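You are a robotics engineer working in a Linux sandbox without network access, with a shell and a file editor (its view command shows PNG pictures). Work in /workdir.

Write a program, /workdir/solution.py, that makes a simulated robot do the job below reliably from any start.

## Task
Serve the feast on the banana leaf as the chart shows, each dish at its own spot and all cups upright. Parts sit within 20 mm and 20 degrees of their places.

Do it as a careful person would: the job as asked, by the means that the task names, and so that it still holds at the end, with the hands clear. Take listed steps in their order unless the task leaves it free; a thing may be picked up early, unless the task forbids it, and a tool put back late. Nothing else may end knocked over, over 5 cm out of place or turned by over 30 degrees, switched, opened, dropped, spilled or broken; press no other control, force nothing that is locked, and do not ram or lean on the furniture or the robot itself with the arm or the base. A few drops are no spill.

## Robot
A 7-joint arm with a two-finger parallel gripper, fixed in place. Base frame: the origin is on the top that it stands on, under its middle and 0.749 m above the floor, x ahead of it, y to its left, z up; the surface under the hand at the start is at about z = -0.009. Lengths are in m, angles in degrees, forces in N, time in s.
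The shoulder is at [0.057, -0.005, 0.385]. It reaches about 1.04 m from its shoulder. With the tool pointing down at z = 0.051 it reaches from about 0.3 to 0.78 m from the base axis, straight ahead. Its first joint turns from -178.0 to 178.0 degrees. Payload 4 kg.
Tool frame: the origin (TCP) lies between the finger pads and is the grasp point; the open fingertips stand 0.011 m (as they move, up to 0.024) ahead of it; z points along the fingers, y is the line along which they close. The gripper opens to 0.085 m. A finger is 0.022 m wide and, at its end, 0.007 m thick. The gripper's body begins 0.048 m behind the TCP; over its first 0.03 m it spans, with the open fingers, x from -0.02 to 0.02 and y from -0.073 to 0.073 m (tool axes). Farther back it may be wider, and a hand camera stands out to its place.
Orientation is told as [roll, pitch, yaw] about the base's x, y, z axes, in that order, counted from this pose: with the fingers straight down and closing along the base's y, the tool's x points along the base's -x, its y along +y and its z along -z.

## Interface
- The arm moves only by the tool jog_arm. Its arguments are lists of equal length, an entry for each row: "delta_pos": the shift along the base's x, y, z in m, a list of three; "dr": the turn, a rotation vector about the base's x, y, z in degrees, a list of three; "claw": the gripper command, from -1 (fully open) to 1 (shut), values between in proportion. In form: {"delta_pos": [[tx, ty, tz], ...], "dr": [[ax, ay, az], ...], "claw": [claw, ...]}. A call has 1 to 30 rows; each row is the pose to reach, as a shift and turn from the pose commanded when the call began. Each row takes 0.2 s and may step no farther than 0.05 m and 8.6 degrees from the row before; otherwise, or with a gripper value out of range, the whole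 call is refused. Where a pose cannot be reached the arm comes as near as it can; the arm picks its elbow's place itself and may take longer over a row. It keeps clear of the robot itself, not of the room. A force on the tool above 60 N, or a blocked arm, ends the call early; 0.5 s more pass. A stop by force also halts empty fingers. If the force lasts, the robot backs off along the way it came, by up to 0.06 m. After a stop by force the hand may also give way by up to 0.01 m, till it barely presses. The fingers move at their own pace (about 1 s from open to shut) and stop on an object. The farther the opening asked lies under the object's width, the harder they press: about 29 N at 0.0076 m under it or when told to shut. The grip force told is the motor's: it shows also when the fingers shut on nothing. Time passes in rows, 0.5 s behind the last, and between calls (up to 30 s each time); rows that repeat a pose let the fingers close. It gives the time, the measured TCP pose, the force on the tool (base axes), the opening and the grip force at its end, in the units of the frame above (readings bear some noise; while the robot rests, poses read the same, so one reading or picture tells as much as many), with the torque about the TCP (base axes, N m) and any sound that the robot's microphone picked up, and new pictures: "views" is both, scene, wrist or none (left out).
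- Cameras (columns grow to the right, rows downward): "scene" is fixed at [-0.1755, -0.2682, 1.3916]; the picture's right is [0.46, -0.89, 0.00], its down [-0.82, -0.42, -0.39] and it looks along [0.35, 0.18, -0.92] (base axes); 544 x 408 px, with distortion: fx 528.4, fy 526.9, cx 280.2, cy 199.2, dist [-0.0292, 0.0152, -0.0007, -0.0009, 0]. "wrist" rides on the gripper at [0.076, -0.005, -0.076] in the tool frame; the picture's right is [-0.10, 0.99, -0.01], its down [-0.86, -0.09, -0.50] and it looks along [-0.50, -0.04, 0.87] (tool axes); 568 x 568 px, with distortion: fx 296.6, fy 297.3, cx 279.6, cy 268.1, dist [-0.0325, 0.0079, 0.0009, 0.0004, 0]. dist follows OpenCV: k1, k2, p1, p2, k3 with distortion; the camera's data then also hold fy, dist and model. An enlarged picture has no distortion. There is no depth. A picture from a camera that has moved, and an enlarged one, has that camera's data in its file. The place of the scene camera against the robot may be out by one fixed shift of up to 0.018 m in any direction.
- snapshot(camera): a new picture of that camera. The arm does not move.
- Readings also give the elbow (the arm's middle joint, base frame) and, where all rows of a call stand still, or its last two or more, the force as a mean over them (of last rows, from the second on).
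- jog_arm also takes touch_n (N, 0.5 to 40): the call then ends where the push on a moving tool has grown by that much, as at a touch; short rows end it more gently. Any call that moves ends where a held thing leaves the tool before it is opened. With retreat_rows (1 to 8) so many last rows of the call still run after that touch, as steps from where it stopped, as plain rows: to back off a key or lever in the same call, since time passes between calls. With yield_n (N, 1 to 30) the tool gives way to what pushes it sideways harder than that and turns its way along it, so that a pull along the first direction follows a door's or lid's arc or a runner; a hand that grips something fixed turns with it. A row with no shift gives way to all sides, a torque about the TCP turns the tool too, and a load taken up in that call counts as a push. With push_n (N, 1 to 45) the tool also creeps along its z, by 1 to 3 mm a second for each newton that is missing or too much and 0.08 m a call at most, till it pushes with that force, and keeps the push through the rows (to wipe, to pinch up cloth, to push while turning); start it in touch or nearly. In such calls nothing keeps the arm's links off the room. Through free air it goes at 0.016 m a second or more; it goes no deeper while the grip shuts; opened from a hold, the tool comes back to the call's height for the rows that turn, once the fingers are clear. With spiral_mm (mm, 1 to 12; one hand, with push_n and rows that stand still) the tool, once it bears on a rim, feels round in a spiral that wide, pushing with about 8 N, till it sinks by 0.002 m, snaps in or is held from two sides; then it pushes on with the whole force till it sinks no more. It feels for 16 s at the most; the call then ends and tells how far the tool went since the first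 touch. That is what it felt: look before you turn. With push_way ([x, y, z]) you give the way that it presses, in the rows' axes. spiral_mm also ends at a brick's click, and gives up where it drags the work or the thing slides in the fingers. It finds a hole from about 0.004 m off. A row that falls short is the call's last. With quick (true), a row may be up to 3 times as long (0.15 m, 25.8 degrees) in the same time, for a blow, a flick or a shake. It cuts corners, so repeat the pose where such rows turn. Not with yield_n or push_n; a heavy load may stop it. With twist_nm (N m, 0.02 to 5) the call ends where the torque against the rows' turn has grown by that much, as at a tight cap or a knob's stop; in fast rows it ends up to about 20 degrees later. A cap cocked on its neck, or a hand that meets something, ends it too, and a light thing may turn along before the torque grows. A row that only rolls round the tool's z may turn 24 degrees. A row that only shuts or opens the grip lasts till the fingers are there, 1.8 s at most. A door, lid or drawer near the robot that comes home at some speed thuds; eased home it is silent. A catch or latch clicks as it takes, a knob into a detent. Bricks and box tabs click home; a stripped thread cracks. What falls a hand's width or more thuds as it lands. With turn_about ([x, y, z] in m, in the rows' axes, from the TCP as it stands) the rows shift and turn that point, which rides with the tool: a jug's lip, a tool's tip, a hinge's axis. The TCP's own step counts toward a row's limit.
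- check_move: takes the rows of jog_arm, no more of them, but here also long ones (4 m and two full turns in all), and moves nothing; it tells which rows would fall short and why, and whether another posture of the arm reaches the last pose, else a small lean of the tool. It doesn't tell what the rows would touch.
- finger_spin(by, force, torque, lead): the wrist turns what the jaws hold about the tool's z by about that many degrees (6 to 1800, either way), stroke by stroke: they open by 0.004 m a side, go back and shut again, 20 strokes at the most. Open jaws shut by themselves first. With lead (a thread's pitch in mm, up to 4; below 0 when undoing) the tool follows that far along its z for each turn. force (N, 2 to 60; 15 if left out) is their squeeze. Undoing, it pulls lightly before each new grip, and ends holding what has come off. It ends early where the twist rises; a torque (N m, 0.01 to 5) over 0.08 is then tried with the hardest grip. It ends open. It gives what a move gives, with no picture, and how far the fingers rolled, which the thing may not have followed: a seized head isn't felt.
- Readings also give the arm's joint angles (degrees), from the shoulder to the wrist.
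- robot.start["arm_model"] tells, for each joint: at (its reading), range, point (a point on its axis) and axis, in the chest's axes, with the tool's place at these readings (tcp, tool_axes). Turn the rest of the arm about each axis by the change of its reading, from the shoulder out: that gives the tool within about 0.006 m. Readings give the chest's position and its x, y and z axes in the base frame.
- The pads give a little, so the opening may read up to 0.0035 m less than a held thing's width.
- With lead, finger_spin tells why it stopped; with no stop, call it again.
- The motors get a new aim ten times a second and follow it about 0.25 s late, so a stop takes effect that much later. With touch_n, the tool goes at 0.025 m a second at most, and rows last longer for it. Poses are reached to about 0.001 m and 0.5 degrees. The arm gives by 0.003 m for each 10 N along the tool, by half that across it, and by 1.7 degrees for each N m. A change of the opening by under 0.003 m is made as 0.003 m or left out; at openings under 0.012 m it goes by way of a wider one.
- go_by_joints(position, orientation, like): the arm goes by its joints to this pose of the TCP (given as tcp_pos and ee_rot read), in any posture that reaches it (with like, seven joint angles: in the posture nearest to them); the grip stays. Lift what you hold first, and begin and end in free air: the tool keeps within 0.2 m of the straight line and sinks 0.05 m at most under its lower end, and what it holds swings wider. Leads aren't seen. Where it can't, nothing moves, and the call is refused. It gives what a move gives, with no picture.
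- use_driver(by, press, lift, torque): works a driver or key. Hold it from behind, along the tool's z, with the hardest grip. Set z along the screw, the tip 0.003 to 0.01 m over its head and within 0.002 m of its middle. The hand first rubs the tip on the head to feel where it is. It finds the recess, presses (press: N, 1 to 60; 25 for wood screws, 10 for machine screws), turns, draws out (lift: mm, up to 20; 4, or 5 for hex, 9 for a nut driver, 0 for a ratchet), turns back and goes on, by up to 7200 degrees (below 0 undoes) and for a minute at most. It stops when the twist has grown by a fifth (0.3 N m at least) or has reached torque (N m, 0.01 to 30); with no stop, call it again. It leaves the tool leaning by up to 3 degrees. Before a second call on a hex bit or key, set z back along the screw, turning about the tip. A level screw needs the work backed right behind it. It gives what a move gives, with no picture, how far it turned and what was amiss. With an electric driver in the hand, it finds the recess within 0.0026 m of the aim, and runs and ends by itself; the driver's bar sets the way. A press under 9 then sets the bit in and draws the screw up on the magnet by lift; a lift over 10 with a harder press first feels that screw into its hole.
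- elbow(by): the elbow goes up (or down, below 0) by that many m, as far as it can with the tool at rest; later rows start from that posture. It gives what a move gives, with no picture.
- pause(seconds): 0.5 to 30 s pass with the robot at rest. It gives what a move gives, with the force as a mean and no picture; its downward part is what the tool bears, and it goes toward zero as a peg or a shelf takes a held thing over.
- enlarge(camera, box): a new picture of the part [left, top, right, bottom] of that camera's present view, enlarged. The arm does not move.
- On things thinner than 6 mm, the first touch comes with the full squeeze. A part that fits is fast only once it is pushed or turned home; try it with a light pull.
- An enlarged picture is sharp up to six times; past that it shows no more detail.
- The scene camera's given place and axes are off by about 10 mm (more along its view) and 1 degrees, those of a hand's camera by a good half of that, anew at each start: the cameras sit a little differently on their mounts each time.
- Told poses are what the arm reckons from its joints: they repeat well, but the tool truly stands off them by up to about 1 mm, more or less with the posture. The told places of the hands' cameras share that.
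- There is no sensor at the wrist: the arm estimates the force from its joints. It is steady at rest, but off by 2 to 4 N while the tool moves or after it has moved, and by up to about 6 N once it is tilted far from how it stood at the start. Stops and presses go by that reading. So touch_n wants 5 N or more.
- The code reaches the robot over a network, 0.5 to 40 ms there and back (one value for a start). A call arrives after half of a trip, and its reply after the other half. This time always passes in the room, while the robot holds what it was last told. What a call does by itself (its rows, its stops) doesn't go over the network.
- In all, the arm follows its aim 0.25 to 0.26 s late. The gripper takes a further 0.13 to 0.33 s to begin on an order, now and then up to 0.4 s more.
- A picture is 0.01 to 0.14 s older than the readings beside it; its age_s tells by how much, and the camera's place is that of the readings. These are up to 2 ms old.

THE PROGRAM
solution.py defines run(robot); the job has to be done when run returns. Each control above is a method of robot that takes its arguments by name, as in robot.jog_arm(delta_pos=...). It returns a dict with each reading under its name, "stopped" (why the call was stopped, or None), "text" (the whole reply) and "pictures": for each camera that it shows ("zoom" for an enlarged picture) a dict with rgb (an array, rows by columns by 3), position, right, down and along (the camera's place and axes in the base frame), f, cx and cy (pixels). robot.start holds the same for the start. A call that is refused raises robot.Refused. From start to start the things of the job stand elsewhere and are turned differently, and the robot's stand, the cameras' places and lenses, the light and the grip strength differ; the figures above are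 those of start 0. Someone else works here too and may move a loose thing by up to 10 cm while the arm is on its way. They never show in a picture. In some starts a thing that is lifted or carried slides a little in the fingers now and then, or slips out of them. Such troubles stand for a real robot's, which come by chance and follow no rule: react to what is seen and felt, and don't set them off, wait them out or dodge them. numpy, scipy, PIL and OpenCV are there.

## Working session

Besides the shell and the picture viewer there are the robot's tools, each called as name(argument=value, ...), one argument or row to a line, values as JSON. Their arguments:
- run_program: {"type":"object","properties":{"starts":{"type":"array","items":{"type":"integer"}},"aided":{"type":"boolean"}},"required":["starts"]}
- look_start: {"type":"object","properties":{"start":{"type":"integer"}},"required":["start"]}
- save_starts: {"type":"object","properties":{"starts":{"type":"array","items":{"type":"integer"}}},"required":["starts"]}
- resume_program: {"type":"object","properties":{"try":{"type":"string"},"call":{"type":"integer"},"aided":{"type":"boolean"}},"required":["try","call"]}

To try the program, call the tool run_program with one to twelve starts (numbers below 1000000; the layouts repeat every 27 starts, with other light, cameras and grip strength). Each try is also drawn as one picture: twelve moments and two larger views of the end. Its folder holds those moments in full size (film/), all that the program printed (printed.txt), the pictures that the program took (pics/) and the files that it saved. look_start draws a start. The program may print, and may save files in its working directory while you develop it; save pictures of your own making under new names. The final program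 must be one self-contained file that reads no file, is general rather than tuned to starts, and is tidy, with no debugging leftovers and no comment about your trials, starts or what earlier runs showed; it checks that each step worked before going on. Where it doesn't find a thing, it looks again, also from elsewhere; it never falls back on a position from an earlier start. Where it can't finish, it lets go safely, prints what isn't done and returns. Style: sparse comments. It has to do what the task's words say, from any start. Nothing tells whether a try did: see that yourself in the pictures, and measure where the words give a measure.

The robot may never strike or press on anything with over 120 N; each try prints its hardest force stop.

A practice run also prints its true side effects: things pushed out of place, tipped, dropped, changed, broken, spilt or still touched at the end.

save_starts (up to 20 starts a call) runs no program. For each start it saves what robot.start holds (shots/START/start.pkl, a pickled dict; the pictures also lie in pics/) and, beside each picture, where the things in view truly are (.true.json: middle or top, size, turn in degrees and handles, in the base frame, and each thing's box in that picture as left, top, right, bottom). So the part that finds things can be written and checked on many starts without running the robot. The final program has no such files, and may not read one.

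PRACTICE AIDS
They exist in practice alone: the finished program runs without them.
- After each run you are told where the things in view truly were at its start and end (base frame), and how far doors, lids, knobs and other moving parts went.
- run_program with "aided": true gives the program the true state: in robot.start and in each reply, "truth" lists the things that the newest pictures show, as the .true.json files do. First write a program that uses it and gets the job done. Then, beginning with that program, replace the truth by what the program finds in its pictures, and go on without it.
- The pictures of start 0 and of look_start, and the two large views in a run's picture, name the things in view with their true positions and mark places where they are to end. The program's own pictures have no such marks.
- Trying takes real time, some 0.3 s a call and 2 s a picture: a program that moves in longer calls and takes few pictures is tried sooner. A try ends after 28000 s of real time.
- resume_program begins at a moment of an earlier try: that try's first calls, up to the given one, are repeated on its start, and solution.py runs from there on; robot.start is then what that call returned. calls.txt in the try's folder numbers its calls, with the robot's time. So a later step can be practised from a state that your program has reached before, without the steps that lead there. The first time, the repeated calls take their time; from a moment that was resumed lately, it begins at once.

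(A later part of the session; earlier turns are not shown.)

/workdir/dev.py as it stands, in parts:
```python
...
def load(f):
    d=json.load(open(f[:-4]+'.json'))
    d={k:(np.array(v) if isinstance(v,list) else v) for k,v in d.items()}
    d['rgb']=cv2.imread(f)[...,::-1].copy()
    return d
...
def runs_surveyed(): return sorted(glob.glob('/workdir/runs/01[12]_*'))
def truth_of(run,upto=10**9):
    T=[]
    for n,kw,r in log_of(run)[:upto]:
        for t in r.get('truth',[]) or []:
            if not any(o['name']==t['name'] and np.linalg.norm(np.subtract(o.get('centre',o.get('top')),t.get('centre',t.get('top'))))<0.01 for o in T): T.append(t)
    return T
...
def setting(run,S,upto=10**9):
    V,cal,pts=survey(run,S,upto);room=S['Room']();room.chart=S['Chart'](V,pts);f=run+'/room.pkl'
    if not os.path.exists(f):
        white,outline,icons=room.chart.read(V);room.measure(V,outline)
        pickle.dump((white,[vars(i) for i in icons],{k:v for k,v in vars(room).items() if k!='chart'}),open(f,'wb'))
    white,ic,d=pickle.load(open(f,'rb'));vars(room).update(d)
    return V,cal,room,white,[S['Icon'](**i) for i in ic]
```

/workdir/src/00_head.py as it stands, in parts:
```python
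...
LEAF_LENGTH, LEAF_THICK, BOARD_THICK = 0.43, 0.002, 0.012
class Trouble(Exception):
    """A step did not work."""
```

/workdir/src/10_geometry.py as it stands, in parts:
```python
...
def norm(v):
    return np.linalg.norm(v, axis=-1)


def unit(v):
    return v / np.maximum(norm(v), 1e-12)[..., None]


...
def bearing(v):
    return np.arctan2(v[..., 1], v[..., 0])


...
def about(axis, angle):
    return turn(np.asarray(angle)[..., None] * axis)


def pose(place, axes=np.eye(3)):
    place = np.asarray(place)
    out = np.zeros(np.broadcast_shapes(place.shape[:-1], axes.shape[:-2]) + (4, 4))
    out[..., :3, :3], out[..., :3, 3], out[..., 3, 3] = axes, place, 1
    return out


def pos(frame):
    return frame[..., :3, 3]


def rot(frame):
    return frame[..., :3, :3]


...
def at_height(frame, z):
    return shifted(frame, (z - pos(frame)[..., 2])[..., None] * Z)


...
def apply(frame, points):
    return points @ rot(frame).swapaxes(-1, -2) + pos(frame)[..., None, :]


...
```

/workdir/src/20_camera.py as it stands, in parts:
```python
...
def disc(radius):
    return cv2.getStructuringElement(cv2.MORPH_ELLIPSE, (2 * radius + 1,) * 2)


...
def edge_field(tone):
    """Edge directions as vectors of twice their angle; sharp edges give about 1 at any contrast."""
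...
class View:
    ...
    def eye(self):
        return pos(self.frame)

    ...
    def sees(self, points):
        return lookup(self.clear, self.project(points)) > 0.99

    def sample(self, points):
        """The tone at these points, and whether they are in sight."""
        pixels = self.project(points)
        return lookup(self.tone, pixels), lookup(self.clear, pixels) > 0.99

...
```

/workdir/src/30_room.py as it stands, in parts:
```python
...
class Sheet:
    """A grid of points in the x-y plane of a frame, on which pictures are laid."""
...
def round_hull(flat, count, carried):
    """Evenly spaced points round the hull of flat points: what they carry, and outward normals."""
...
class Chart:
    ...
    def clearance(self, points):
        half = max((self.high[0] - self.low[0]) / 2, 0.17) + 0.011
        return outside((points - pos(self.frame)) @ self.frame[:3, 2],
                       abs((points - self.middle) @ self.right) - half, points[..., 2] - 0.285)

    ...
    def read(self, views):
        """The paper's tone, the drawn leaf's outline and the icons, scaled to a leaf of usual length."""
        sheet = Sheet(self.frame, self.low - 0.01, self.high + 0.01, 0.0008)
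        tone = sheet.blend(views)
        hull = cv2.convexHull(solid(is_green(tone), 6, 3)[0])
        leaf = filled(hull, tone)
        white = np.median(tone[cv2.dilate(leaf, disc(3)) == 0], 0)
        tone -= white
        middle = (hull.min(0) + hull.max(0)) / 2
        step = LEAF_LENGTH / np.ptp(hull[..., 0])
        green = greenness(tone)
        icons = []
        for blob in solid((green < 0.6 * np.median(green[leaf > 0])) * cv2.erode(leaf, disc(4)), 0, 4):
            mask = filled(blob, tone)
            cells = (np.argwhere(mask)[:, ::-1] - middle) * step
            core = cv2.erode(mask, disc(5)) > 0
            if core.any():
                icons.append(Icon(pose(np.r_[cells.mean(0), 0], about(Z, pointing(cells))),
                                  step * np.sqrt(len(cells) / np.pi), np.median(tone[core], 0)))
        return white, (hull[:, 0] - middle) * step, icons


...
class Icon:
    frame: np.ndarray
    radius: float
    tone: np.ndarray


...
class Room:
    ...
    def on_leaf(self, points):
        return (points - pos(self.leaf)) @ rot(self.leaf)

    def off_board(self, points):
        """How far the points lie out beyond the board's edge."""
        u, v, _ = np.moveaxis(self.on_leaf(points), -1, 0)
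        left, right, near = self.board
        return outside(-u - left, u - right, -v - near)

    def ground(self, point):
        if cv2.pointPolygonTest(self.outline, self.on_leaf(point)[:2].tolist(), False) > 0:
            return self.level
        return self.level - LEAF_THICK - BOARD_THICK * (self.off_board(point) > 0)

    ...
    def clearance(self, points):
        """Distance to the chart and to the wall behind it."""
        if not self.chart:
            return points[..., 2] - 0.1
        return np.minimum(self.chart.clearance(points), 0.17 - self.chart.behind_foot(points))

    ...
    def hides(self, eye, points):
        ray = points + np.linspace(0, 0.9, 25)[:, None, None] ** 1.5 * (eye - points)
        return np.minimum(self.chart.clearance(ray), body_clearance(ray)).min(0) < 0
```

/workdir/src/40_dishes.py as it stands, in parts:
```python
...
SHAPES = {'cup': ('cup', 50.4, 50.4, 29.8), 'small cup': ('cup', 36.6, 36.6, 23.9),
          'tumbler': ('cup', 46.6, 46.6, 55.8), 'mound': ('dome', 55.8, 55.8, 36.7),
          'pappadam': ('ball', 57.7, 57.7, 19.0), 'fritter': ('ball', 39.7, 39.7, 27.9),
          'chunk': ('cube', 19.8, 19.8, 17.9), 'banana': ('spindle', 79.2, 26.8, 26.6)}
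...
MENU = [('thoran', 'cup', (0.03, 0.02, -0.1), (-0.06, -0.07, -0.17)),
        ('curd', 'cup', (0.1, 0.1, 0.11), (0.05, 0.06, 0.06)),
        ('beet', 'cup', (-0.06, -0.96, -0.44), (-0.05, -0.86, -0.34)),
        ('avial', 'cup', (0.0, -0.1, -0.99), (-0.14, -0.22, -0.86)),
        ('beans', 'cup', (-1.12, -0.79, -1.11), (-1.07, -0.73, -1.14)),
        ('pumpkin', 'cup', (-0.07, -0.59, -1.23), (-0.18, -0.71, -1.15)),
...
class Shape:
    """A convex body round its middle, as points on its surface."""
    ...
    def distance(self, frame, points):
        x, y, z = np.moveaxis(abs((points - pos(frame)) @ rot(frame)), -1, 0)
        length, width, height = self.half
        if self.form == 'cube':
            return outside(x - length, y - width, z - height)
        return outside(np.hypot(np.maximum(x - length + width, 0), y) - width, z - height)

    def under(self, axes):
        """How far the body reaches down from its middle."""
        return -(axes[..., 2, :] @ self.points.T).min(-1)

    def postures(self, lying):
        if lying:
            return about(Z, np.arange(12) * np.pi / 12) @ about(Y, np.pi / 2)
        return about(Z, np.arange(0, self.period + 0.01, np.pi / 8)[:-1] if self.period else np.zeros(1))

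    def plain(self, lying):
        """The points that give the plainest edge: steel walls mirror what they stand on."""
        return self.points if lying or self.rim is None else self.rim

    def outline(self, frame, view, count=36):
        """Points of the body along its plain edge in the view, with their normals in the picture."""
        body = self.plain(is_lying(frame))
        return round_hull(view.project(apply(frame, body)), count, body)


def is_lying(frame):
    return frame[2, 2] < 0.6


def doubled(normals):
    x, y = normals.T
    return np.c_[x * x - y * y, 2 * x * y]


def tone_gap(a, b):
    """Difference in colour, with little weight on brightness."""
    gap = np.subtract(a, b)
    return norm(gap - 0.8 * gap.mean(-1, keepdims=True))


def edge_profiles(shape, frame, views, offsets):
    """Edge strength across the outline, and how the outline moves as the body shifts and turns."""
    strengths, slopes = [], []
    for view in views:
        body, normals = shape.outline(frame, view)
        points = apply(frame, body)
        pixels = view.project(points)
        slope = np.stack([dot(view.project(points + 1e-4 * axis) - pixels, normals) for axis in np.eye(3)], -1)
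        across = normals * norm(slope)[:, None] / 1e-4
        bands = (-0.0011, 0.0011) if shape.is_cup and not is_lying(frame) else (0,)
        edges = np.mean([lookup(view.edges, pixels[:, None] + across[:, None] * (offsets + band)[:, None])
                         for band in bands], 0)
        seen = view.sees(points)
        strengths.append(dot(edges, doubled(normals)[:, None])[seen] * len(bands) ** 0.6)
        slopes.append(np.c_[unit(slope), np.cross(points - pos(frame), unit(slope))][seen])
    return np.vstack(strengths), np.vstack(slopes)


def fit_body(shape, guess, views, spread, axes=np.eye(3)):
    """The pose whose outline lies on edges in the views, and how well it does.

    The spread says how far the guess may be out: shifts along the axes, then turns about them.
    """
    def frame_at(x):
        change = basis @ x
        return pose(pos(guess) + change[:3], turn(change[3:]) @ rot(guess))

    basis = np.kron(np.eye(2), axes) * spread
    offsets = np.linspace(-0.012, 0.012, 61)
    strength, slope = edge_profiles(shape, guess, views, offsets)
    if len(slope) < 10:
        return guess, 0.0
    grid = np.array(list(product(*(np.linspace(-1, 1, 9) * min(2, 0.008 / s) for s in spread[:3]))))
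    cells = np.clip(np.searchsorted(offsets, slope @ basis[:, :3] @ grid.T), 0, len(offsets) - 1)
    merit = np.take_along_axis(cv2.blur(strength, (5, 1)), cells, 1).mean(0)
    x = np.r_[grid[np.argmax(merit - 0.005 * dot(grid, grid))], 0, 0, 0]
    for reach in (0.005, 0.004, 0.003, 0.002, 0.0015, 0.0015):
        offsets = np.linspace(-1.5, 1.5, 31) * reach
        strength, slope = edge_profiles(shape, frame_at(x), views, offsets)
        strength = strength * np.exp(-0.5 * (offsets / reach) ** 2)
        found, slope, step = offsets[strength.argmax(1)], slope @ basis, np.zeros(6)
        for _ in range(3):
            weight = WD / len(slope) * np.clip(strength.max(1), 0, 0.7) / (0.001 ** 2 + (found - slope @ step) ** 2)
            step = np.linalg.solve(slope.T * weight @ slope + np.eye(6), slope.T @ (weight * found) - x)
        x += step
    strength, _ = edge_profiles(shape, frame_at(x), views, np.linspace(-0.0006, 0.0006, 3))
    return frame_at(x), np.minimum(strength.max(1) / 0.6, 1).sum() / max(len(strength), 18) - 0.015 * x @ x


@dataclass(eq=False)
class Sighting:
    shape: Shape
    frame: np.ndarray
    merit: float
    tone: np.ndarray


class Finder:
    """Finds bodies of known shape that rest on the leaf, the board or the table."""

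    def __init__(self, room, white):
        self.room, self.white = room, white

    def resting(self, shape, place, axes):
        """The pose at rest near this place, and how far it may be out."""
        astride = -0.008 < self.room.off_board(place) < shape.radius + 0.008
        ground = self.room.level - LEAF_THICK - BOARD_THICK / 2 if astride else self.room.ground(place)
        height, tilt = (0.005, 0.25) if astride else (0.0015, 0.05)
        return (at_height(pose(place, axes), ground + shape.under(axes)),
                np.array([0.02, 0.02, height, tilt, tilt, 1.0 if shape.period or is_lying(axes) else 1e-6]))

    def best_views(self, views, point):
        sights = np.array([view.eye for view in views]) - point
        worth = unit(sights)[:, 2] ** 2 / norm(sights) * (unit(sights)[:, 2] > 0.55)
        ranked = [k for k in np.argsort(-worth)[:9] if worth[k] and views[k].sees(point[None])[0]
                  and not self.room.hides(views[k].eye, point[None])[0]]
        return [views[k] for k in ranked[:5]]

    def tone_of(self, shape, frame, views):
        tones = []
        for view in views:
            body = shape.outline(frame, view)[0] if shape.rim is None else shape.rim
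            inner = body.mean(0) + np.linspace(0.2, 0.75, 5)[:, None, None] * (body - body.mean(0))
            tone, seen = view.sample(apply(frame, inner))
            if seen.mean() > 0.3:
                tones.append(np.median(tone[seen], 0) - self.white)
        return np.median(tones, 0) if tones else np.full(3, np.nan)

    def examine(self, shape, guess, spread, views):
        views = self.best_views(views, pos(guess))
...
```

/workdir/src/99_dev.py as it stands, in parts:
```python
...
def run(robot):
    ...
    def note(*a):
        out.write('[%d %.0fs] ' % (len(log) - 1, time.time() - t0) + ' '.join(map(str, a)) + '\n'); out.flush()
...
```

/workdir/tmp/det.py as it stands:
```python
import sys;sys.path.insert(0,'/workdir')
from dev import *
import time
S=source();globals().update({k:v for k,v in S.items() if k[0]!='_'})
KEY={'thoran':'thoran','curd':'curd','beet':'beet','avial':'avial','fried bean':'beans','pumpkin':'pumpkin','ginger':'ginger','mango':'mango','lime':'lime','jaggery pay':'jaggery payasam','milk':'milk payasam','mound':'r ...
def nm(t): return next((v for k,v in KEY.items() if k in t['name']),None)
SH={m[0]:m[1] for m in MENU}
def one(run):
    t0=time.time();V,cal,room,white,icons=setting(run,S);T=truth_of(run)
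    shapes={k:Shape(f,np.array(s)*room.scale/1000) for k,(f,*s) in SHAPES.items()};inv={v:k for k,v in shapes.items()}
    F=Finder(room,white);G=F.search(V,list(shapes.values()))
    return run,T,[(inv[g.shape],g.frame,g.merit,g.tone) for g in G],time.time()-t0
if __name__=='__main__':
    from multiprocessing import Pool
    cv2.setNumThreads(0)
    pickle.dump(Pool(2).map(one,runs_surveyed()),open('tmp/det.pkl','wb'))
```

```bash
cd /workdir && python3 - <<'E'
s=open('src/20_camera.py').read()
s=s.replace("+ FLOOR","+ 3e-4")
open('src/20_camera.py','w').write(s)
s=open('src/40_dishes.py').read()
s=s.replace("WD / len(slope)","30 / len(slope)")
s=s.replace("def edge_profiles(shape, frame, views, offsets):","def edge_profiles(shape, frame, views, offsets, bands=(0,)):")
s=s.replace("        bands = (-0.0011, 0.0011) if shape.is_cup and not is_lying(frame) else (0,)\n","")
s=s.replace("""    offsets = np.linspace(-0.012, 0.012, 61)
    strength, slope = edge_profiles(shape, guess, views, offsets)
""","""    bands = (-0.0011, 0.0011) if shape.is_cup and not is_lying(guess) else (0,)
    offsets = np.linspace(-0.012, 0.012, 61)
    strength, slope = edge_profiles(shape, guess, views, offsets, bands)
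""")
s=s.replace("""edge_profiles(shape, frame_at(x), views, offsets)
""","""edge_profiles(shape, frame_at(x), views, offsets, bands)
        if len(slope) < 10:
            return guess, 0.0
""")
s=s.replace("np.linspace(-0.0006, 0.0006, 3))","np.linspace(-0.0012, 0.0012, 7))")
s=s.replace("np.minimum(strength.max(1) / 0.6, 1)","np.minimum(strength.max(1) / 0.7, 1)")
a=s.index('@dataclass(eq=False)\nclass Sighting')
s=s[:a]+'''@dataclass(eq=False)
class Sighting:
    shape: Shape
    frame: np.ndarray
    merit: float
    tone: np.ndarray


@dataclass(eq=False)
class Dish:
    name: str
    shape: Shape
    tone: tuple
    goal: np.ndarray
    frame: np.ndarray = None
    lost: bool = True
    tries: int = 0

    def likeness(self, sighting):
        if sighting.shape is not self.shape:
            return 0.0
        colour = 0.1 if is_lying(sighting.frame) else tone_gap(self.tone, sighting.tone)
        return sighting.merit - 0.5 * colour - 2 * colour ** 2

    def is_served(self, distance=0.008, angle=np.radians(11)):
        if self.lost or self.frame[2, 2] < np.cos(angle) or norm((pos(self.frame) - pos(self.goal))[:2]) > distance:
            return False
        period = self.shape.period
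        spin = bearing(self.frame[:3, 0]) - bearing(self.goal[:3, 0])
        return not period or abs((spin + period / 2) % period - period / 2) < angle


def lay_out(icons, room):
    """The dishes, each with the place on the leaf that its icon has on the chart."""
    shapes = {key: Shape(form, np.multiply(size, room.scale / 1000)) for key, (form, *size) in SHAPES.items()}
    misfit = np.array([[tone_gap(icon.tone, tone) + 2 * abs(np.log(drawn / shapes[key].footprint))
                        + abs(np.log(icon.slimness * shapes[key].half[1] / shapes[key].half[0]))
                        for icon in icons for drawn in [(icon.radius - 0.0014) * room.scale]]
                       for _, key, tone, _ in MENU])
    rows, columns = linear_sum_assignment(misfit)
    if len(rows) < len(MENU) or misfit[rows, columns].max() > 0.7:
        raise Trouble('the chart could not be read')
    note('chart misfit', misfit[rows, columns].max())  # DEV
    return [Dish(name, shapes[key], tone,
                 room.leaf @ pose(pos(icons[k].frame) * room.scale + shapes[key].half * Z, rot(icons[k].frame)))
            for (name, key, _, tone), k in zip(MENU, columns)]


def spacing(a, b):
    return min(a.shape.distance(a.frame, apply(b.frame, np.vstack([b.shape.points[::5], 0 * Z]))).min(),
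               b.shape.distance(b.frame, pos(a.frame)))


class Finder:
    """Finds and follows the dishes that rest on the leaf, the board or the table."""

    def __init__(self, room, white, dishes):
        self.room, self.white, self.dishes = room, white, dishes

    def resting(self, shape, place, axes):
        """The poses in which the body may rest here; at the board's edge it may lean."""
        room = self.room
        beyond = room.off_board(place)
        if not -0.007 < beyond < shape.radius + 0.007:
            return [at_height(pose(place, axes), room.ground(place) + shape.under(axes))]
        outward = unit(room.off_board(place + 0.001 * np.eye(3)) - beyond)
        leans = about(np.cross(Z, outward), np.radians(np.arange(28))) @ axes
        points = shape.points @ leans.swapaxes(1, 2)
        heights = [(-points[..., 2] - BOARD_THICK * (beyond + points @ outward > slack)).max(1)
                   for slack in (0, -0.007, 0.007)]
        return [at_height(pose(place, leans[each.argmin()]), room.level - LEAF_THICK + each.min())
                for each in heights]

    def best_views(self, views, point):
        sights = np.array([view.eye for view in views]) - point
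        worth = unit(sights)[:, 2] ** 2 / norm(sights) * (unit(sights)[:, 2] > 0.5)
        ranked = [k for k in np.argsort(-worth)[:9] if worth[k] and views[k].sees(point[None])[0]
                  and not self.room.hides(views[k].eye, point[None])[0]]
        return [views[k] for k in ranked[:5]]

    def tone_of(self, shape, frame, views):
        tones = []
        for view in views:
            body = shape.outline(frame, view)[0]
            inner = body.mean(0) + np.linspace(0.2, 0.75, 5)[:, None, None] * (body - body.mean(0))
            tone, seen = view.sample(apply(frame, inner))
            if seen.mean() > 0.2:
                tones.append(np.median(tone[seen], 0) - self.white)
        return np.median(tones, 0) if tones else np.array([-3, 0, 3])

    def examine(self, shape, guess, views, spread, axes=np.eye(3)):
        frame, merit = fit_body(shape, guess, views, spread, axes)
        return Sighting(shape, frame, merit, self.tone_of(shape, frame, views))

    def examine_resting(self, shape, guess, views):
        height, tilt = (0.002, 0.08) if 0.6 < guess[2, 2] < 0.99 else (0.0012, 0.04)
        spin = 0.5 if shape.period or is_lying(guess) else 1e-6
        return self.examine(shape, guess, views, np.array([0.02, 0.02, height, tilt, tilt, spin]))

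    def hints(self, view, shapes, lying):
        """Places in one view where the edges look like one of the shapes from above."""
        room = self.room
        height = view.eye[2] - room.level - 0.02
        reach = height + 0.05
        sheet = Sheet(pose(view.eye - height * Z), (-reach,) * 2, (reach,) * 2, max(height / 230, 0.001))
        tone, seen = view.sample(sheet.points)
        edges = cv2.GaussianBlur(edge_field(tone) * seen[..., None], (0, 0), 1.0)
        tone = cv2.blur(tone, (7, 7)) - self.white
        for shape in shapes:
            body, postures = shape.plain(lying), shape.postures(lying)
            zoom = height / (height + 0.02 - shape.half[2] - body[:, 2].mean())
            size = int(norm(shape.half) * zoom / sheet.step) + 2
            padded, merits = np.pad(edges, ((size, size), (size, size), (0, 0))), []
            for axes in postures:
                flat = (body @ axes.T)[:, :2] * zoom / sheet.step
                cells, normals = round_hull(flat, 48, flat)
                kernel = np.zeros((2 * size + 1, 2 * size + 1, 2), np.float32)
                np.add.at(kernel, tuple((cells.T[::-1] + size).round().astype(int)), doubled(normals) / 48)
                merits.append(cv2.matchTemplate(padded, kernel, cv2.TM_CCORR))
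            merit = np.max(merits, 0)
            for cell in zip(*np.nonzero((merit == cv2.dilate(merit, disc(8))) & (merit > 0.14) & seen)):
                place = view.eye + (sheet.points[cell] - view.eye) / zoom
                if room.off_board(place) < 0.25 and room.clearance(place) > 0 and not room.hides(view.eye, place):
                    axes = postures[np.argmax([each[cell] for each in merits])]
                    yield Sighting(shape, pose(place, axes), merit[cell], tone[cell])

    def search(self, wanted, views, lying):
        """Bodies that may be the wanted dishes, best first."""
        taken = [dish for dish in self.dishes if not dish.lost and dish not in wanted]
        shapes = dict.fromkeys(dish.shape for dish in wanted)
        hints = [hint for view in views for hint in self.hints(view, shapes, lying)]
        sightings, tried = [], []
        for hint in sorted(hints, key=lambda hint: -hint.merit):
            shape, place = hint.shape, pos(hint.frame)
            if not lying and min(tone_gap(dish.tone, hint.tone) for dish in wanted if dish.shape is shape) > 0.4:
                continue
            earlier = [norm(pos(other.frame) - place) for other in tried if other.shape is shape]
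            if len(earlier) > 40 or min(earlier, default=1) < 0.005 or any(spacing(t, hint) < -0.008 for t in taken):
                continue
            tried.append(hint)
            if chosen := self.best_views(views, place):
                ways = about(Z, np.array([0, np.pi] if shape.form == 'spindle' else [0]))
                best = max((self.examine_resting(shape, guess, chosen) for way in ways
                            for guess in self.resting(shape, place, rot(hint.frame) @ way)),
                           key=lambda sighting: sighting.merit)
                sightings.append(best)
                if len(chosen) > 2 and max(dish.likeness(best) for dish in wanted) > 0.87:
                    taken.append(best)
        return sorted(sightings, key=lambda sighting: -sighting.merit)

    def identify(self, wanted, views, least=0.6, lying=False):
        """Give each wanted dish the body that is most like it; return those that got one."""
        groups = []
        for sighting in self.search(wanted, views, lying) if wanted else ():
            group = next((group for group in groups if spacing(group[0], sighting) < -0.005), [])
            groups += [] if group else [group]
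            group.append(sighting)
        if not groups:
            return []
        best = [[max(group, key=dish.likeness) for group in groups] for dish in wanted]
        gain = np.array([[dish.likeness(sighting) - least for sighting in row] for dish, row in zip(wanted, best)])
        for dish, row, sightings in zip(wanted, gain, best):
            if dish.frame is not None:
                moved = norm([pos(sighting.frame) - pos(dish.frame) for sighting in sightings])
                row -= 0.2 * moved + (not dish.lost) * (0.12 + (moved > 0.13))
        found = []
        for i, j in zip(*linear_sum_assignment(np.maximum(gain, 0), maximize=True)):
            if gain[i, j] > 0:
                note('found', wanted[i].name, pos(best[i][j].frame), round(best[i][j].merit, 2), round(gain[i, j], 2), lying)  # DEV
                wanted[i].frame, wanted[i].lost = best[i][j].frame, False
                found.append(wanted[i])
        return found

    def in_sight(self, dish, view):
        points = apply(dish.frame, dish.shape.outline(dish.frame, view, 16)[0])
        free = view.sees(points) & ~self.room.hides(view.eye, points)
        ray = points + np.linspace(0.01, 0.08, 8)[:, None, None] * unit(view.eye - points)
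        for other in self.dishes:
            if other is not dish and not other.lost:
                free &= other.shape.distance(other.frame, ray).min(0) > 0
        return free.mean() > 0.74 and unit(view.eye - pos(dish.frame)) @ (Z + dish.frame[:3, 2] * (not is_lying(dish.frame))) > 0.68 * (2 - is_lying(dish.frame))

    def update(self, view):
        """Check the dishes against a new view; return those that it shows."""
        shown = []
        for dish in [dish for dish in self.dishes if not dish.lost and self.in_sight(dish, view)]:
            sighting = self.examine_resting(dish.shape, dish.frame, [view])
            moved = norm(pos(sighting.frame) - pos(dish.frame))
            if dish.likeness(sighting) < 0.6 or moved > 0.004: note('check', dish.name, round(sighting.merit, 2), round(dish.likeness(sighting), 2), round(moved, 4))  # DEV
            if dish.likeness(sighting) < (0.25 if is_lying(dish.frame) else 0.35 if moved < 0.003 else 0.55):
                dish.lost = True
                continue
            shown.append(dish)
            steep = unit(view.eye - pos(dish.frame))[2] > 0.8
            if sighting.merit > 0.7 and (steep or moved > 0.004) and not is_lying(dish.frame):
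                dish.frame = sighting.frame
        near = [dish for dish in self.dishes if dish not in shown and dish.frame is not None
                and norm((pos(dish.frame) - view.eye)[:2]) < view.eye[2] + 0.12 and (dish.lost or not is_lying(dish.frame))]
        return shown + self.identify(near, [view])


'''
open('src/40_dishes.py','w').write(s)
s=open('src/30_room.py').read()
s=s.replace("""                                  step * np.sqrt(len(cells) / np.pi), np.median(tone[core], 0)))""","""                                  step * np.sqrt(len(cells) / np.pi), np.linalg.cond(cells - cells.mean(0)),
                                  np.median(tone[core], 0)))""")
s=s.replace("    radius: float\n","    radius: float\n    slimness: float\n")
open('src/30_room.py','w').write(s)
E
cat > tmp/c.py <<'E'
from det import *
def ev(run):
    V,cal,room,white,icons=setting(run,S);T=[t for t in truth_of(run) if nm(t)];N=[];S['note']=lambda *a:N.append(a)
    t0=time.time();D=lay_out(icons,room);F=Finder(room,white,D);F.identify(D,V);t1=time.time()
    F.identify([d for d in D if d.lost and d.shape.is_cup],V,0.35,True)
    out=[]
    for t in T:
        d=min([d for d in D if d.name==nm(t)],key=lambda d:1 if d.lost else norm(pos(d.frame)-t['centre']))
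        if d.lost: out.append(('LOST',d.name));continue
        e=(pos(d.frame)-t['centre'])*1000;tilt=np.degrees(np.arccos(d.frame[2,2]))
        if norm(e)>3.5 or abs(tilt-t['tilt'])>6 or t['tilt']>45: out.append((d.name,e.round(1).tolist(),round(tilt),t['tilt']))
    pickle.dump([d.frame for d in D],open(run+'/dishes.pkl','wb'))
    low=[(a[1],a[3],a[4]) for a in N if a[0]=='found' and (a[4]<0.15 or a[5])];mis=N[0][1];N.clear();t2=time.time()
    n=sum(len(F.update(v)) for v in V)
    return f"{run[-3:]} {t1-t0:.0f}s {t2-t1:.0f}s chart {mis:.2f} lost {[d.name for d in D if d.lost]} {out} low {low} | {n} {(time.time()-t2)/len(V):.1f}s {[a[1:] for a in N if a[0]=='check']}".replace('np.float64','')
from multiprocessing import Pool
cv2.setNumThreads(0)
print('\n'.join(Pool(2).map(ev,runs_surveyed())))
E
export OMP_NUM_THREADS=1 OPENBLAS_NUM_THREADS=1; time python3 tmp/c.py
```

```text
multiprocessing.pool.RemoteTraceback: 
"""
Traceback (most recent call last):
  File "/workdir/tmp/c.py", line 3, in ev
    V,cal,room,white,icons=setting(run,S);T=[t for t in truth_of(run) if nm(t)];N=[];S['note']=lambda *a:N.append(a)
                           ~~~~~~~^^^^^^^
  File "/workdir/dev.py", line 54, in setting
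    return V,cal,room,white,[S['Icon'](**i) for i in ic]
                             ~~~~~~~~~^^^^^
TypeError: Icon.__init__() missing 1 required positional argument: 'slimness'
"""

The above exception was the direct cause of the following exception:

Traceback (most recent call last):
  File "/workdir/tmp/c.py", line 18, in <module>
    print('\n'.join(Pool(2).map(ev,runs_surveyed())))
                    ~~~~~~~~~~~^^^^^^^^^^^^^^^^^^^^
TypeError: Icon.__init__() missing 1 required positional argument: 'slimness'

real	0m2.000s
user	0m2.884s
sys	0m0.286s
```

```bash
cd /workdir && rm runs/*/room.pkl
export OMP_NUM_THREADS=1 OPENBLAS_NUM_THREADS=1; time python3 tmp/c.py | tr -d "()'"
```

```text
217 22s 0s chart 0.26 lost [mango] [milk payasam, [408.1, 113.1, 17.1], 0, 89] low [milk payasam, 0.75, 0.12, rice, 0.72, 0.1] | 122 1.3s [mango, 0.98, 0.89, 0.0048, lime, 1.0, 0.95, 0.0041, avial, 0.83, 0.59, 0.0036, avial, 0.97, 0.89, 0.0052, ginger, 0.98, 0.89, 0.0046, jaggery payasam, 1.0, 0.58, 0.005, rice, 0.63, 0.59, 0.0006, avial, 0.88, 0.58, 0.0021, rice, 0.58, 0.56, 0.0016, mango, 0.97, 0.38, 0.0034]
229 24s 0s chart 0.46 lost [banana] [] low [] | 134 1.2s [beet, 0.91, 0.67, 0.0044, mango, 0.85, 0.46, 0.0023, curd, 0.64, 0.59, 0.0023, beet, 0.96, 0.85, 0.0067, pumpkin, 0.98, 0.91, 0.005, mango, 0.9, 0.66, 0.0072, curd, 0.99, 0.97, 0.0047]
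230 22s 0s chart 0.39 lost [] [] low [curd, 0.75, 0.13] | 144 1.2s [pumpkin, 0.99, 0.98, 0.0043, avial, 0.89, 0.83, 0.0065, lime, 0.91, 0.56, 0.0035, milk payasam, 0.75, 0.73, 0.0043, milk payasam, 0.95, 0.86, 0.007, mango, 0.98, 0.55, 0.0029, rice, 1.0, 0.96, 0.0044]
236 26s 0s chart 0.26 lost [] [rice, [-1.2, 0.2, -4.9], 0, 15] low [rice, 0.68, 0.06] | 189 1.2s [avial, 0.94, 0.91, 0.004, lime, 0.94, 0.56, 0.0017, fritter, 0.49, 0.27, 0.0009]
222 23s 0s chart 0.40 lost [mango] [] low [] | 147 1.3s [thoran, 0.77, 0.76, 0.0049, curd, 0.61, 0.6, 0.0062, jaggery payasam, 0.98, 0.6, 0.0024, lime, 1.0, 0.98, 0.0045, rice, 0.71, 0.69, 0.0042, mango, 0.95, 0.24, 0.0038]
223 21s 0s chart 0.31 lost [] [] low [] | 149 1.2s [thoran, 0.89, 0.85, 0.004, mango, 0.99, 0.4, 0.0057, thoran, 0.83, 0.76, 0.0047, lime, 0.96, 0.45, 0.0018]
225 23s 0s chart 0.28 lost [] [thoran, [4.5, -1.3, 0.5], 0, 0, lime, [3.1, -2.0, 0.1], 1, 0, milk payasam, [89.9, 412.7, 17.0], 0, 89] low [thoran, 0.66, 0.04, curd, 0.76, 0.13, lime, 0.9, 0.03, milk payasam, 0.71, 0.09, banana, 0.9, 0.13] | 132 1.4s [lime, 0.88, 0.04, 0.0022, avial, 0.65, 0.44, 0.0062, pumpkin, 0.96, 0.83, 0.0043, jaggery payasam, 0.95, 0.56, 0.0047, beans, 0.97, 0.94, 0.0041, beans, 0.95, 0.93, 0.0058, banana, 0.83, 0.74, 0.0053, banana, 0.89, 0.77, 0.0054, avial, 0.99, 0.53, 0.0028, avial, 0.99, 0.57, 0.0017, beans, 0.96, 0.93, 0.0044, jaggery payasam, 0.98, 0.93, 0.005, rice, 0.82, 0.74, 0.0065, avial, 0.7, 0.51, 0.001, rice, 0.99, 0.88, 0.0079, lime, 0.99, 0.46, 0.0015, rice, 1.0, 0.9, 0.008, curd, 0.84, 0.75, 0.0041, lime, 0.98, 0.6, 0.0043, rice, 0.83, 0.78, 0.0081, thoran, 0.65, 0.63, 0.005, curd, 0.9, 0.84, 0.0065, rice, 0.7, 0.62, 0.0104]
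227 23s 0s chart 0.29 lost [] [] low [] | 137 1.2s [mango, 0.98, 0.4, 0.0064, pumpkin, 0.98, 0.83, 0.0053, pumpkin, 0.99, 0.88, 0.0047, rice, 0.98, 0.95, 0.0062, rice, 0.99, 0.96, 0.0123, thoran, 0.68, 0.6, 0.0022]
231 24s 0s chart 0.15 lost [] [] low [rice, 0.77, 0.14] | 174 1.1s [avial, 0.99, 0.9, 0.0047, mango, 0.99, 0.58, 0.0028, beet, 0.96, 0.92, 0.004, lime, 0.96, 0.35, 0.001, pappadam, 0.99, 0.97, 0.0073]
233 19s 0s chart 0.24 lost [] [] low [] | 128 1.4s [lime, 0.91, 0.34, 0.0022, avial, 0.97, 0.92, 0.0044, milk payasam, 0.97, 0.94, 0.0046, rice, 0.93, 0.92, 0.0062]
239 20s 0s chart 0.21 lost [] [mango, [1.3, -1.5, -2.7], 0, 9] low [thoran, 0.76, 0.14] | 132 1.3s [thoran, 0.68, 0.65, 0.0047, lime, 0.92, 0.23, 0.0019, curd, 0.63, 0.6, 0.0047, beans, 0.96, 0.92, 0.0049, beet, 0.98, 0.95, 0.0045, mango, 0.98, 0.6, 0.0008, curd, 0.73, 0.6, 0.006]
240 22s 6s chart 0.34 lost [] [jaggery payasam, [-2.6, -0.6, -0.6], 91, 89] low [jaggery payasam, 0.66, 0.24] | 126 1.0s [jaggery payasam, 0.66, 0.59, 0.0018, pumpkin, 0.98, 0.94, 0.0049, pumpkin, 0.98, 0.95, 0.0073, mango, 0.97, 0.95, 0.0062, pumpkin, 0.99, 0.98, 0.0048, lime, 1.0, 0.9, 0.0061, curd, 0.95, 0.94, 0.0041, lime, 0.99, 0.73, 0.0051, jaggery payasam, 0.58, 0.51, 0.0052]
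241 19s 0s chart 0.18 lost [] [chunk, [-1.5, 0.9, 0.0], 1, 90] low [] | 124 1.2s [pumpkin, 1.0, 0.93, 0.004]
242 21s 0s chart 0.22 lost [] [] low [] | 128 1.2s [fritter, 0.99, 0.96, 0.0087, beet, 0.98, 0.58, 0.0018, thoran, 0.84, 0.81, 0.007, milk payasam, 0.96, 0.91, 0.005, mango, 1.0, 0.81, 0.0041]
real	5m47.910s
user	10m12.618s
sys	0m1.279s
```

```bash
cd /workdir && cat > tmp/d.py <<'E'
from det import *
import cProfile,pstats
cv2.setNumThreads(0);S['note']=lambda *a:None
A=[];B=[];G=[]
for run in runs_surveyed():
    V,cal,room,white,icons=setting(run,S);D=lay_out(icons,room);F=Finder(room,white,D);fr=pickle.load(open(run+'/dishes.pkl','rb'))
    g=np.array([room.on_leaf(pos(d.goal))/room.scale for d in D]);G.append(g)
    ic=[min(icons,key=lambda i:norm((pos(i.frame)-x)[:2])) for x in g]
    A.append([i.tone for i in ic]);B.append([F.tone_of(d.shape,f,F.best_views(V,pos(f))) for d,f in zip(D,fr)])
A,B,G=map(np.array,(A,B,G));print('goal spread',np.ptp(G,axis=0).max(1).round(3))
dA=A-np.median(A,0);dB=B-np.median(B,0)
for k in (0,0.5,0.8,1): e=tone_gap(dB,k*dA);print(k,np.percentile(e,[50,90,98]).round(3))
An=np.median(A,0);Bn=np.median(B,0);e=[]
for a,b in zip(A,B):
    M=np.linalg.lstsq(np.c_[An,np.ones(18)],a,rcond=None)[0];e.append(tone_gap(np.c_[Bn,np.ones(18)]@M,b))
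print('lin',np.percentile(e,[50,90,98]).round(3))
cProfile.run('F.identify(D,V)','tmp/prof');pstats.Stats('tmp/prof').sort_stats('tottime').print_stats(8)
E
export OMP_NUM_THREADS=1 OPENBLAS_NUM_THREADS=1; time python3 tmp/d.py | cut -c1-170 | grep -v '^$'
```

```text
Traceback (most recent call last):
  File "/workdir/tmp/d.py", line 9, in <module>
    A.append([i.tone for i in ic]);B.append([F.tone_of(d.shape,f,F.best_views(V,pos(f))) for d,f in zip(D,fr)])
                                                                                ~~~^^^
  File "/workdir/src/10_geometry.py", line 45, in pos
    return frame[..., :3, 3]
           ~~~~~^^^^^^^^^^^^
TypeError: 'NoneType' object is not subscriptable

real	0m0.984s
user	0m0.897s
sys	0m0.080s
```

```bash
cd /workdir && sed -i 's/F.best_views(V,pos(f))) for d,f/F.best_views(V,pos(f))) if f is not None else d.tone for d,f/' tmp/d.py; export OMP_NUM_THREADS=1 OPENBLAS_NUM_THREADS=1; time python3 tmp/d.py | cut -c1-170 | grep -v '^$'
```

```text
goal spread [0.001 0.001 0.001 0.002 0.001 0.002 0.002 0.001 0.001 0.002 0.002 0.07  0.071 0.002 0.001 0.047 0.046 0.003]
0 [0.053 0.117 0.183]
0.5 [0.052 0.101 0.167]
0.8 [0.052 0.114 0.204]
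1 [0.056 0.134 0.234]
lin [0.053 0.115 0.201]
Mon Jan  4 22:43:42 2027    tmp/prof
         20449392 function calls (20447716 primitive calls) in 27.006 seconds
   Ordered by: internal time
   List reduced from 259 to 8 due to restriction <8>
   ncalls  tottime  percall  cumtime  percall filename:lineno(function)
      416    7.134    0.017    7.134    0.017 {matchTemplate}
   103249    2.164    0.000    3.363    0.000 /workdir/src/20_camera.py:72(project)
   808910    1.964    0.000    1.964    0.000 {method 'reduce' of 'numpy.ufunc' objects}
     3352    0.875    0.000   10.847    0.003 /workdir/src/40_dishes.py:99(edge_profiles)
   117908    0.617    0.000    1.890    0.000 /workdir/src/10_geometry.py:126(outside)
real	0m31.866s
user	0m31.723s
sys	0m0.140s
```

```bash
cd /workdir && python3 - <<'E'
s=open('src/40_dishes.py').read()
s=s.replace("""        return about(Z, np.arange(0, self.period + 0.01, np.pi / 8)[:-1] if self.period else np.zeros(1))""","""        return about(Z, np.arange(0, np.clip(self.period, 0.1, np.pi) - 0.01, np.pi / 8))""")
s=s.replace("""    x = np.r_[grid[np.argmax""","""    if merit.max() < 0.1:
        return guess, 0.0
    x = np.r_[grid[np.argmax""")
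s=s.replace("""        colour = 0.1 if is_lying(sighting.frame) else tone_gap(self.tone, sighting.tone)
        return sighting.merit - 0.5 * colour - 2 * colour ** 2
""","""        colour = 0.1 if is_lying(sighting.frame) else self.colour_gap(sighting.tone)
        return sighting.merit - 0.5 * colour - 2 * colour ** 2
""")
s=s.replace("""    def likeness(self""","""    def colour_gap(self, tone):
        \"\"\"How far the tone is from this food's, allowing for glare and for a vivid camera.\"\"\"
        change = np.linspace(0, 0.6, 13)[:, None]
        glaring = np.log(np.exp(self.tone) + change)
        vivid = np.multiply(self.tone, 1 + 0.6 * change)
        return np.min(tone_gap(np.stack([glaring, vivid]), tone) + 0.2 * change.T)

    def likeness(self""")
s=s.replace("min(tone_gap(dish.tone, hint.tone) for dish in wanted if dish.shape is shape) > 0.4","min(dish.colour_gap(hint.tone) for dish in wanted if dish.shape is shape) > 0.3")
s=s.replace("""            for cell in zip(*np.nonzero((merit == cv2.dilate(merit, disc(8))) & (merit > 0.14) & seen)):
                place = view.eye + (sheet.points[cell] - view.eye) / zoom
                if room.off_board(place) < 0.25 and room.clearance(place) > 0 and not room.hides(view.eye, place):
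                    axes = postures[np.argmax([each[cell] for each in merits])]
                    yield Sighting(shape, pose(place, axes), merit[cell], tone[cell])
""","""            peaks = (merit == cv2.dilate(merit, disc(8))) & (merit > 0.14) & seen
            places = view.eye + (sheet.points[peaks] - view.eye) / zoom
            frames = pose(places, postures[np.argmax([each[peaks] for each in merits], 0)])
            free = ((room.off_board(places) < 0.25) & (room.clearance(places) > 0.7 * shape.half[1])
                    & ~room.hides(view.eye, places))
            yield from (Sighting(shape, *row) for row in zip(frames[free], merit[peaks][free], tone[peaks][free]))
""")
s=s.replace("""                sightings.append(best)
                if len(chosen)""","""                if self.room.clearance(apply(best.frame, shape.points)).min() < -0.006:
                    continue
                sightings.append(best)
                if len(chosen)""")
a=s.index('    def in_sight(')
s=s[:a]+'''    def in_sight(self, dish, view):
        sight = unit(view.eye - pos(dish.frame))
        if sight[2] < 0.68 or (sight @ dish.frame[:3, 2] < 0.6 and not is_lying(dish.frame)):
            return False
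        points = apply(dish.frame, dish.shape.outline(dish.frame, view, 16)[0])
        free = view.sees(points) & ~self.room.hides(view.eye, points)
        ray = points + np.linspace(0.01, 0.08, 8)[:, None, None] * sight
        for other in self.dishes:
            if other is not dish and not other.lost:
                free &= other.shape.distance(other.frame, ray).min(0) > 0
        return free.mean() > 0.74

    def confirm(self, dish, view):
        """Tell whether the dish still stands where it stood, and mend its place a little."""
        spread = np.array([0.01, 0.01, 0.0002, 0.005, 0.005, spin_spread(dish.shape, dish.frame)])
        sighting = self.examine(dish.shape, dish.frame, [view], spread)
        moved = norm(pos(sighting.frame) - pos(dish.frame))
        if dish.likeness(sighting) < 0.6 or moved > 0.004: note('check', dish.name, round(sighting.merit, 2), round(dish.likeness(sighting), 2), round(moved, 4))  # DEV
        if dish.likeness(sighting) < (0.25 if is_lying(dish.frame) else 0.4 if moved < 0.004 else 0.55):
            return False
        if sighting.merit > 0.7 and (unit(view.eye - pos(dish.frame))[2] > 0.8 or moved > 0.006):
            dish.frame = sighting.frame
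        return True

    def update(self, view):
        """Check the dishes against a new view; return those that it shows."""
        shown = [dish for dish in self.dishes if not dish.lost and self.in_sight(dish, view)]
        for dish in shown:
            dish.lost = not self.confirm(dish, view)
        shown = [dish for dish in shown if not dish.lost]
        near = [dish for dish in self.dishes if dish not in shown and dish.frame is not None
                and norm((pos(dish.frame) - view.eye)[:2]) < view.eye[2] + 0.1]
        return shown + self.identify(near, [view])


'''
s=s.replace("""        spin = 0.5 if shape.period or is_lying(guess) else 1e-6
        return self.examine(shape, guess, views, np.array([0.02, 0.02, height, tilt, tilt, spin]))""","""        return self.examine(shape, guess, views, np.array([0.02, 0.02, height, tilt, tilt, spin_spread(shape, guess)]))""")
s=s.replace('''def doubled(''','''def spin_spread(shape, frame):
    return 0.5 if shape.period or is_lying(frame) else 1e-6


def doubled(''')
open('src/40_dishes.py','w').write(s)
E
sed -i "s/\[a\[1:\] for a in N if a\[0\]=='check'\]/[a[1:] for a in N if a[0]=='check' and (a[3]<0.55 or a[4]>0.006)]} {[a[1] for a in N if a[0]=='found']/" tmp/c.py
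export OMP_NUM_THREADS=1 OPENBLAS_NUM_THREADS=1; time python3 tmp/c.py | tr -d "()'"
```

```text
217 15s 5s chart 0.26 lost [] [milk payasam, [2.0, -7.7, 0.3], 91, 89] low [rice, 0.72, 0.1, milk payasam, 0.55, 0.13] | 128 0.7s [milk payasam, 0.59, 0.52, 0.0014, milk payasam, 0.66, 0.59, 0.01, milk payasam, 0.46, 0.39, 0.0085, milk payasam, 0.58, 0.51, 0.009, milk payasam, 0.71, 0.64, 0.0078] [pappadam, rice, avial, beet, avial, rice, pappadam, banana]
229 17s 0s chart 0.46 lost [] [] low [banana, 0.92, 0.1] | 147 1.0s [beet, 0.96, 0.91, 0.0064, mango, 0.89, 0.83, 0.0073, jaggery payasam, 0.92, 0.73, 0.0108, thoran, 0.45, -0.15, 0.0076, jaggery payasam, 0.91, 0.72, 0.0107] [pappadam, thoran, pappadam, curd, jaggery payasam, pappadam, thoran, thoran, jaggery payasam, jaggery payasam, pappadam, milk payasam, chunk, chunk, milk payasam]
230 15s 0s chart 0.39 lost [] [] low [curd, 0.75, 0.13] | 144 0.8s [milk payasam, 0.93, 0.84, 0.0072] [curd, mango, milk payasam, curd, curd, banana, pumpkin, pappadam, beet, thoran, curd, milk payasam, thoran, curd, beet, fritter, lime]
236 18s 0s chart 0.26 lost [] [rice, [-1.2, 0.2, -4.9], 0, 15] low [rice, 0.68, 0.06] | 187 0.8s [fritter, 0.5, 0.34, 0.001] [beans, pumpkin, rice, curd, curd, chunk, avial, avial, pumpkin, jaggery payasam, milk payasam, pappadam, beans, pumpkin, lime, fritter, chunk, banana, thoran, rice]
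222 14s 0s chart 0.40 lost [] [] low [] | 148 0.9s [] [fritter, avial, banana, banana, thoran, beans, rice, banana]
223 15s 0s chart 0.31 lost [] [] low [] | 150 1.0s [] [curd, mango, pumpkin, ginger, mango, lime, beans, milk payasam, fritter, thoran, fritter, chunk, chunk, ginger, avial]
225 16s 6s chart 0.28 lost [] [thoran, [4.5, -1.3, 0.5], 0, 0, lime, [3.1, -2.2, 0.2], 1, 0, milk payasam, [1.4, 0.1, -0.0], 90, 89] low [thoran, 0.66, 0.05, curd, 0.76, 0.14, milk payasam, 0.67, 0.25] | 133 0.8s [banana, 0.94, 0.82, 0.0065, rice, 0.81, 0.74, 0.0066, rice, 0.99, 0.91, 0.0078, rice, 0.99, 0.91, 0.0078, rice, 0.82, 0.76, 0.0078, thoran, 0.89, 0.85, 0.0063, rice, 0.69, 0.63, 0.0098] [curd, rice, curd, beans, mango, fritter, beet, thoran, jaggery payasam, beet, fritter, thoran, pumpkin]
227 16s 0s chart 0.29 lost [] [] low [] | 139 0.9s [mango, 0.98, 0.79, 0.0063, rice, 0.98, 0.95, 0.0062, rice, 0.98, 0.94, 0.012] [mango, lime, banana, milk payasam, rice, banana, thoran, beet, rice, rice, fritter, avial, rice, curd, rice, rice, rice]
231 19s 0s chart 0.15 lost [] [] low [rice, 0.77, 0.14] | 178 0.9s [beans, 0.75, 0.52, 0.0011, pappadam, 0.99, 0.97, 0.0072] [beet, beans, lime, rice, pumpkin, mango, milk payasam, banana, curd, fritter, thoran, pumpkin, rice, milk payasam, pappadam, chunk, curd, beans, fritter, curd, rice, beet]
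233 16s 0s chart 0.24 lost [] [] low [] | 129 1.1s [] [rice, banana, avial, fritter, beans, avial, jaggery payasam, ginger, rice, pappadam, pumpkin, banana, beans, jaggery payasam, rice, jaggery payasam, rice]
239 16s 0s chart 0.21 lost [] [mango, [1.3, -1.5, -2.7], 0, 9] low [thoran, 0.76, 0.14] | 135 1.1s [] [pappadam, curd, avial, rice, mango, chunk, pumpkin, pappadam, beans, avial, beet, rice, beet, rice, milk payasam, banana, thoran, curd]
240 19s 6s chart 0.34 lost [] [jaggery payasam, [-2.6, -0.6, -0.6], 91, 89] low [jaggery payasam, 0.66, 0.24] | 127 0.9s [pumpkin, 0.98, 0.94, 0.0076, mango, 0.97, 0.95, 0.0063, jaggery payasam, 0.59, 0.52, 0.0053] [lime, pappadam, curd, pumpkin, rice, pappadam, fritter, chunk, avial, pappadam, beans, beet]
241 15s 0s chart 0.18 lost [] [chunk, [-1.5, 0.9, 0.0], 1, 90] low [] | 124 1.0s [] [jaggery payasam, pappadam, jaggery payasam, pappadam, pumpkin, jaggery payasam, lime, milk payasam, ginger, pappadam, chunk]
242 17s 0s chart 0.22 lost [] [] low [] | 128 1.0s [fritter, 0.99, 0.95, 0.0088, thoran, 0.84, 0.8, 0.0069] [curd, fritter, beet, pappadam, jaggery payasam, rice, thoran, mango, rice, thoran, pumpkin, lime, rice, mango, rice, fritter, banana, milk payasam, pappadam, beans, avial]
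real	4m19.895s
user	7m39.715s
sys	0m2.217s
```

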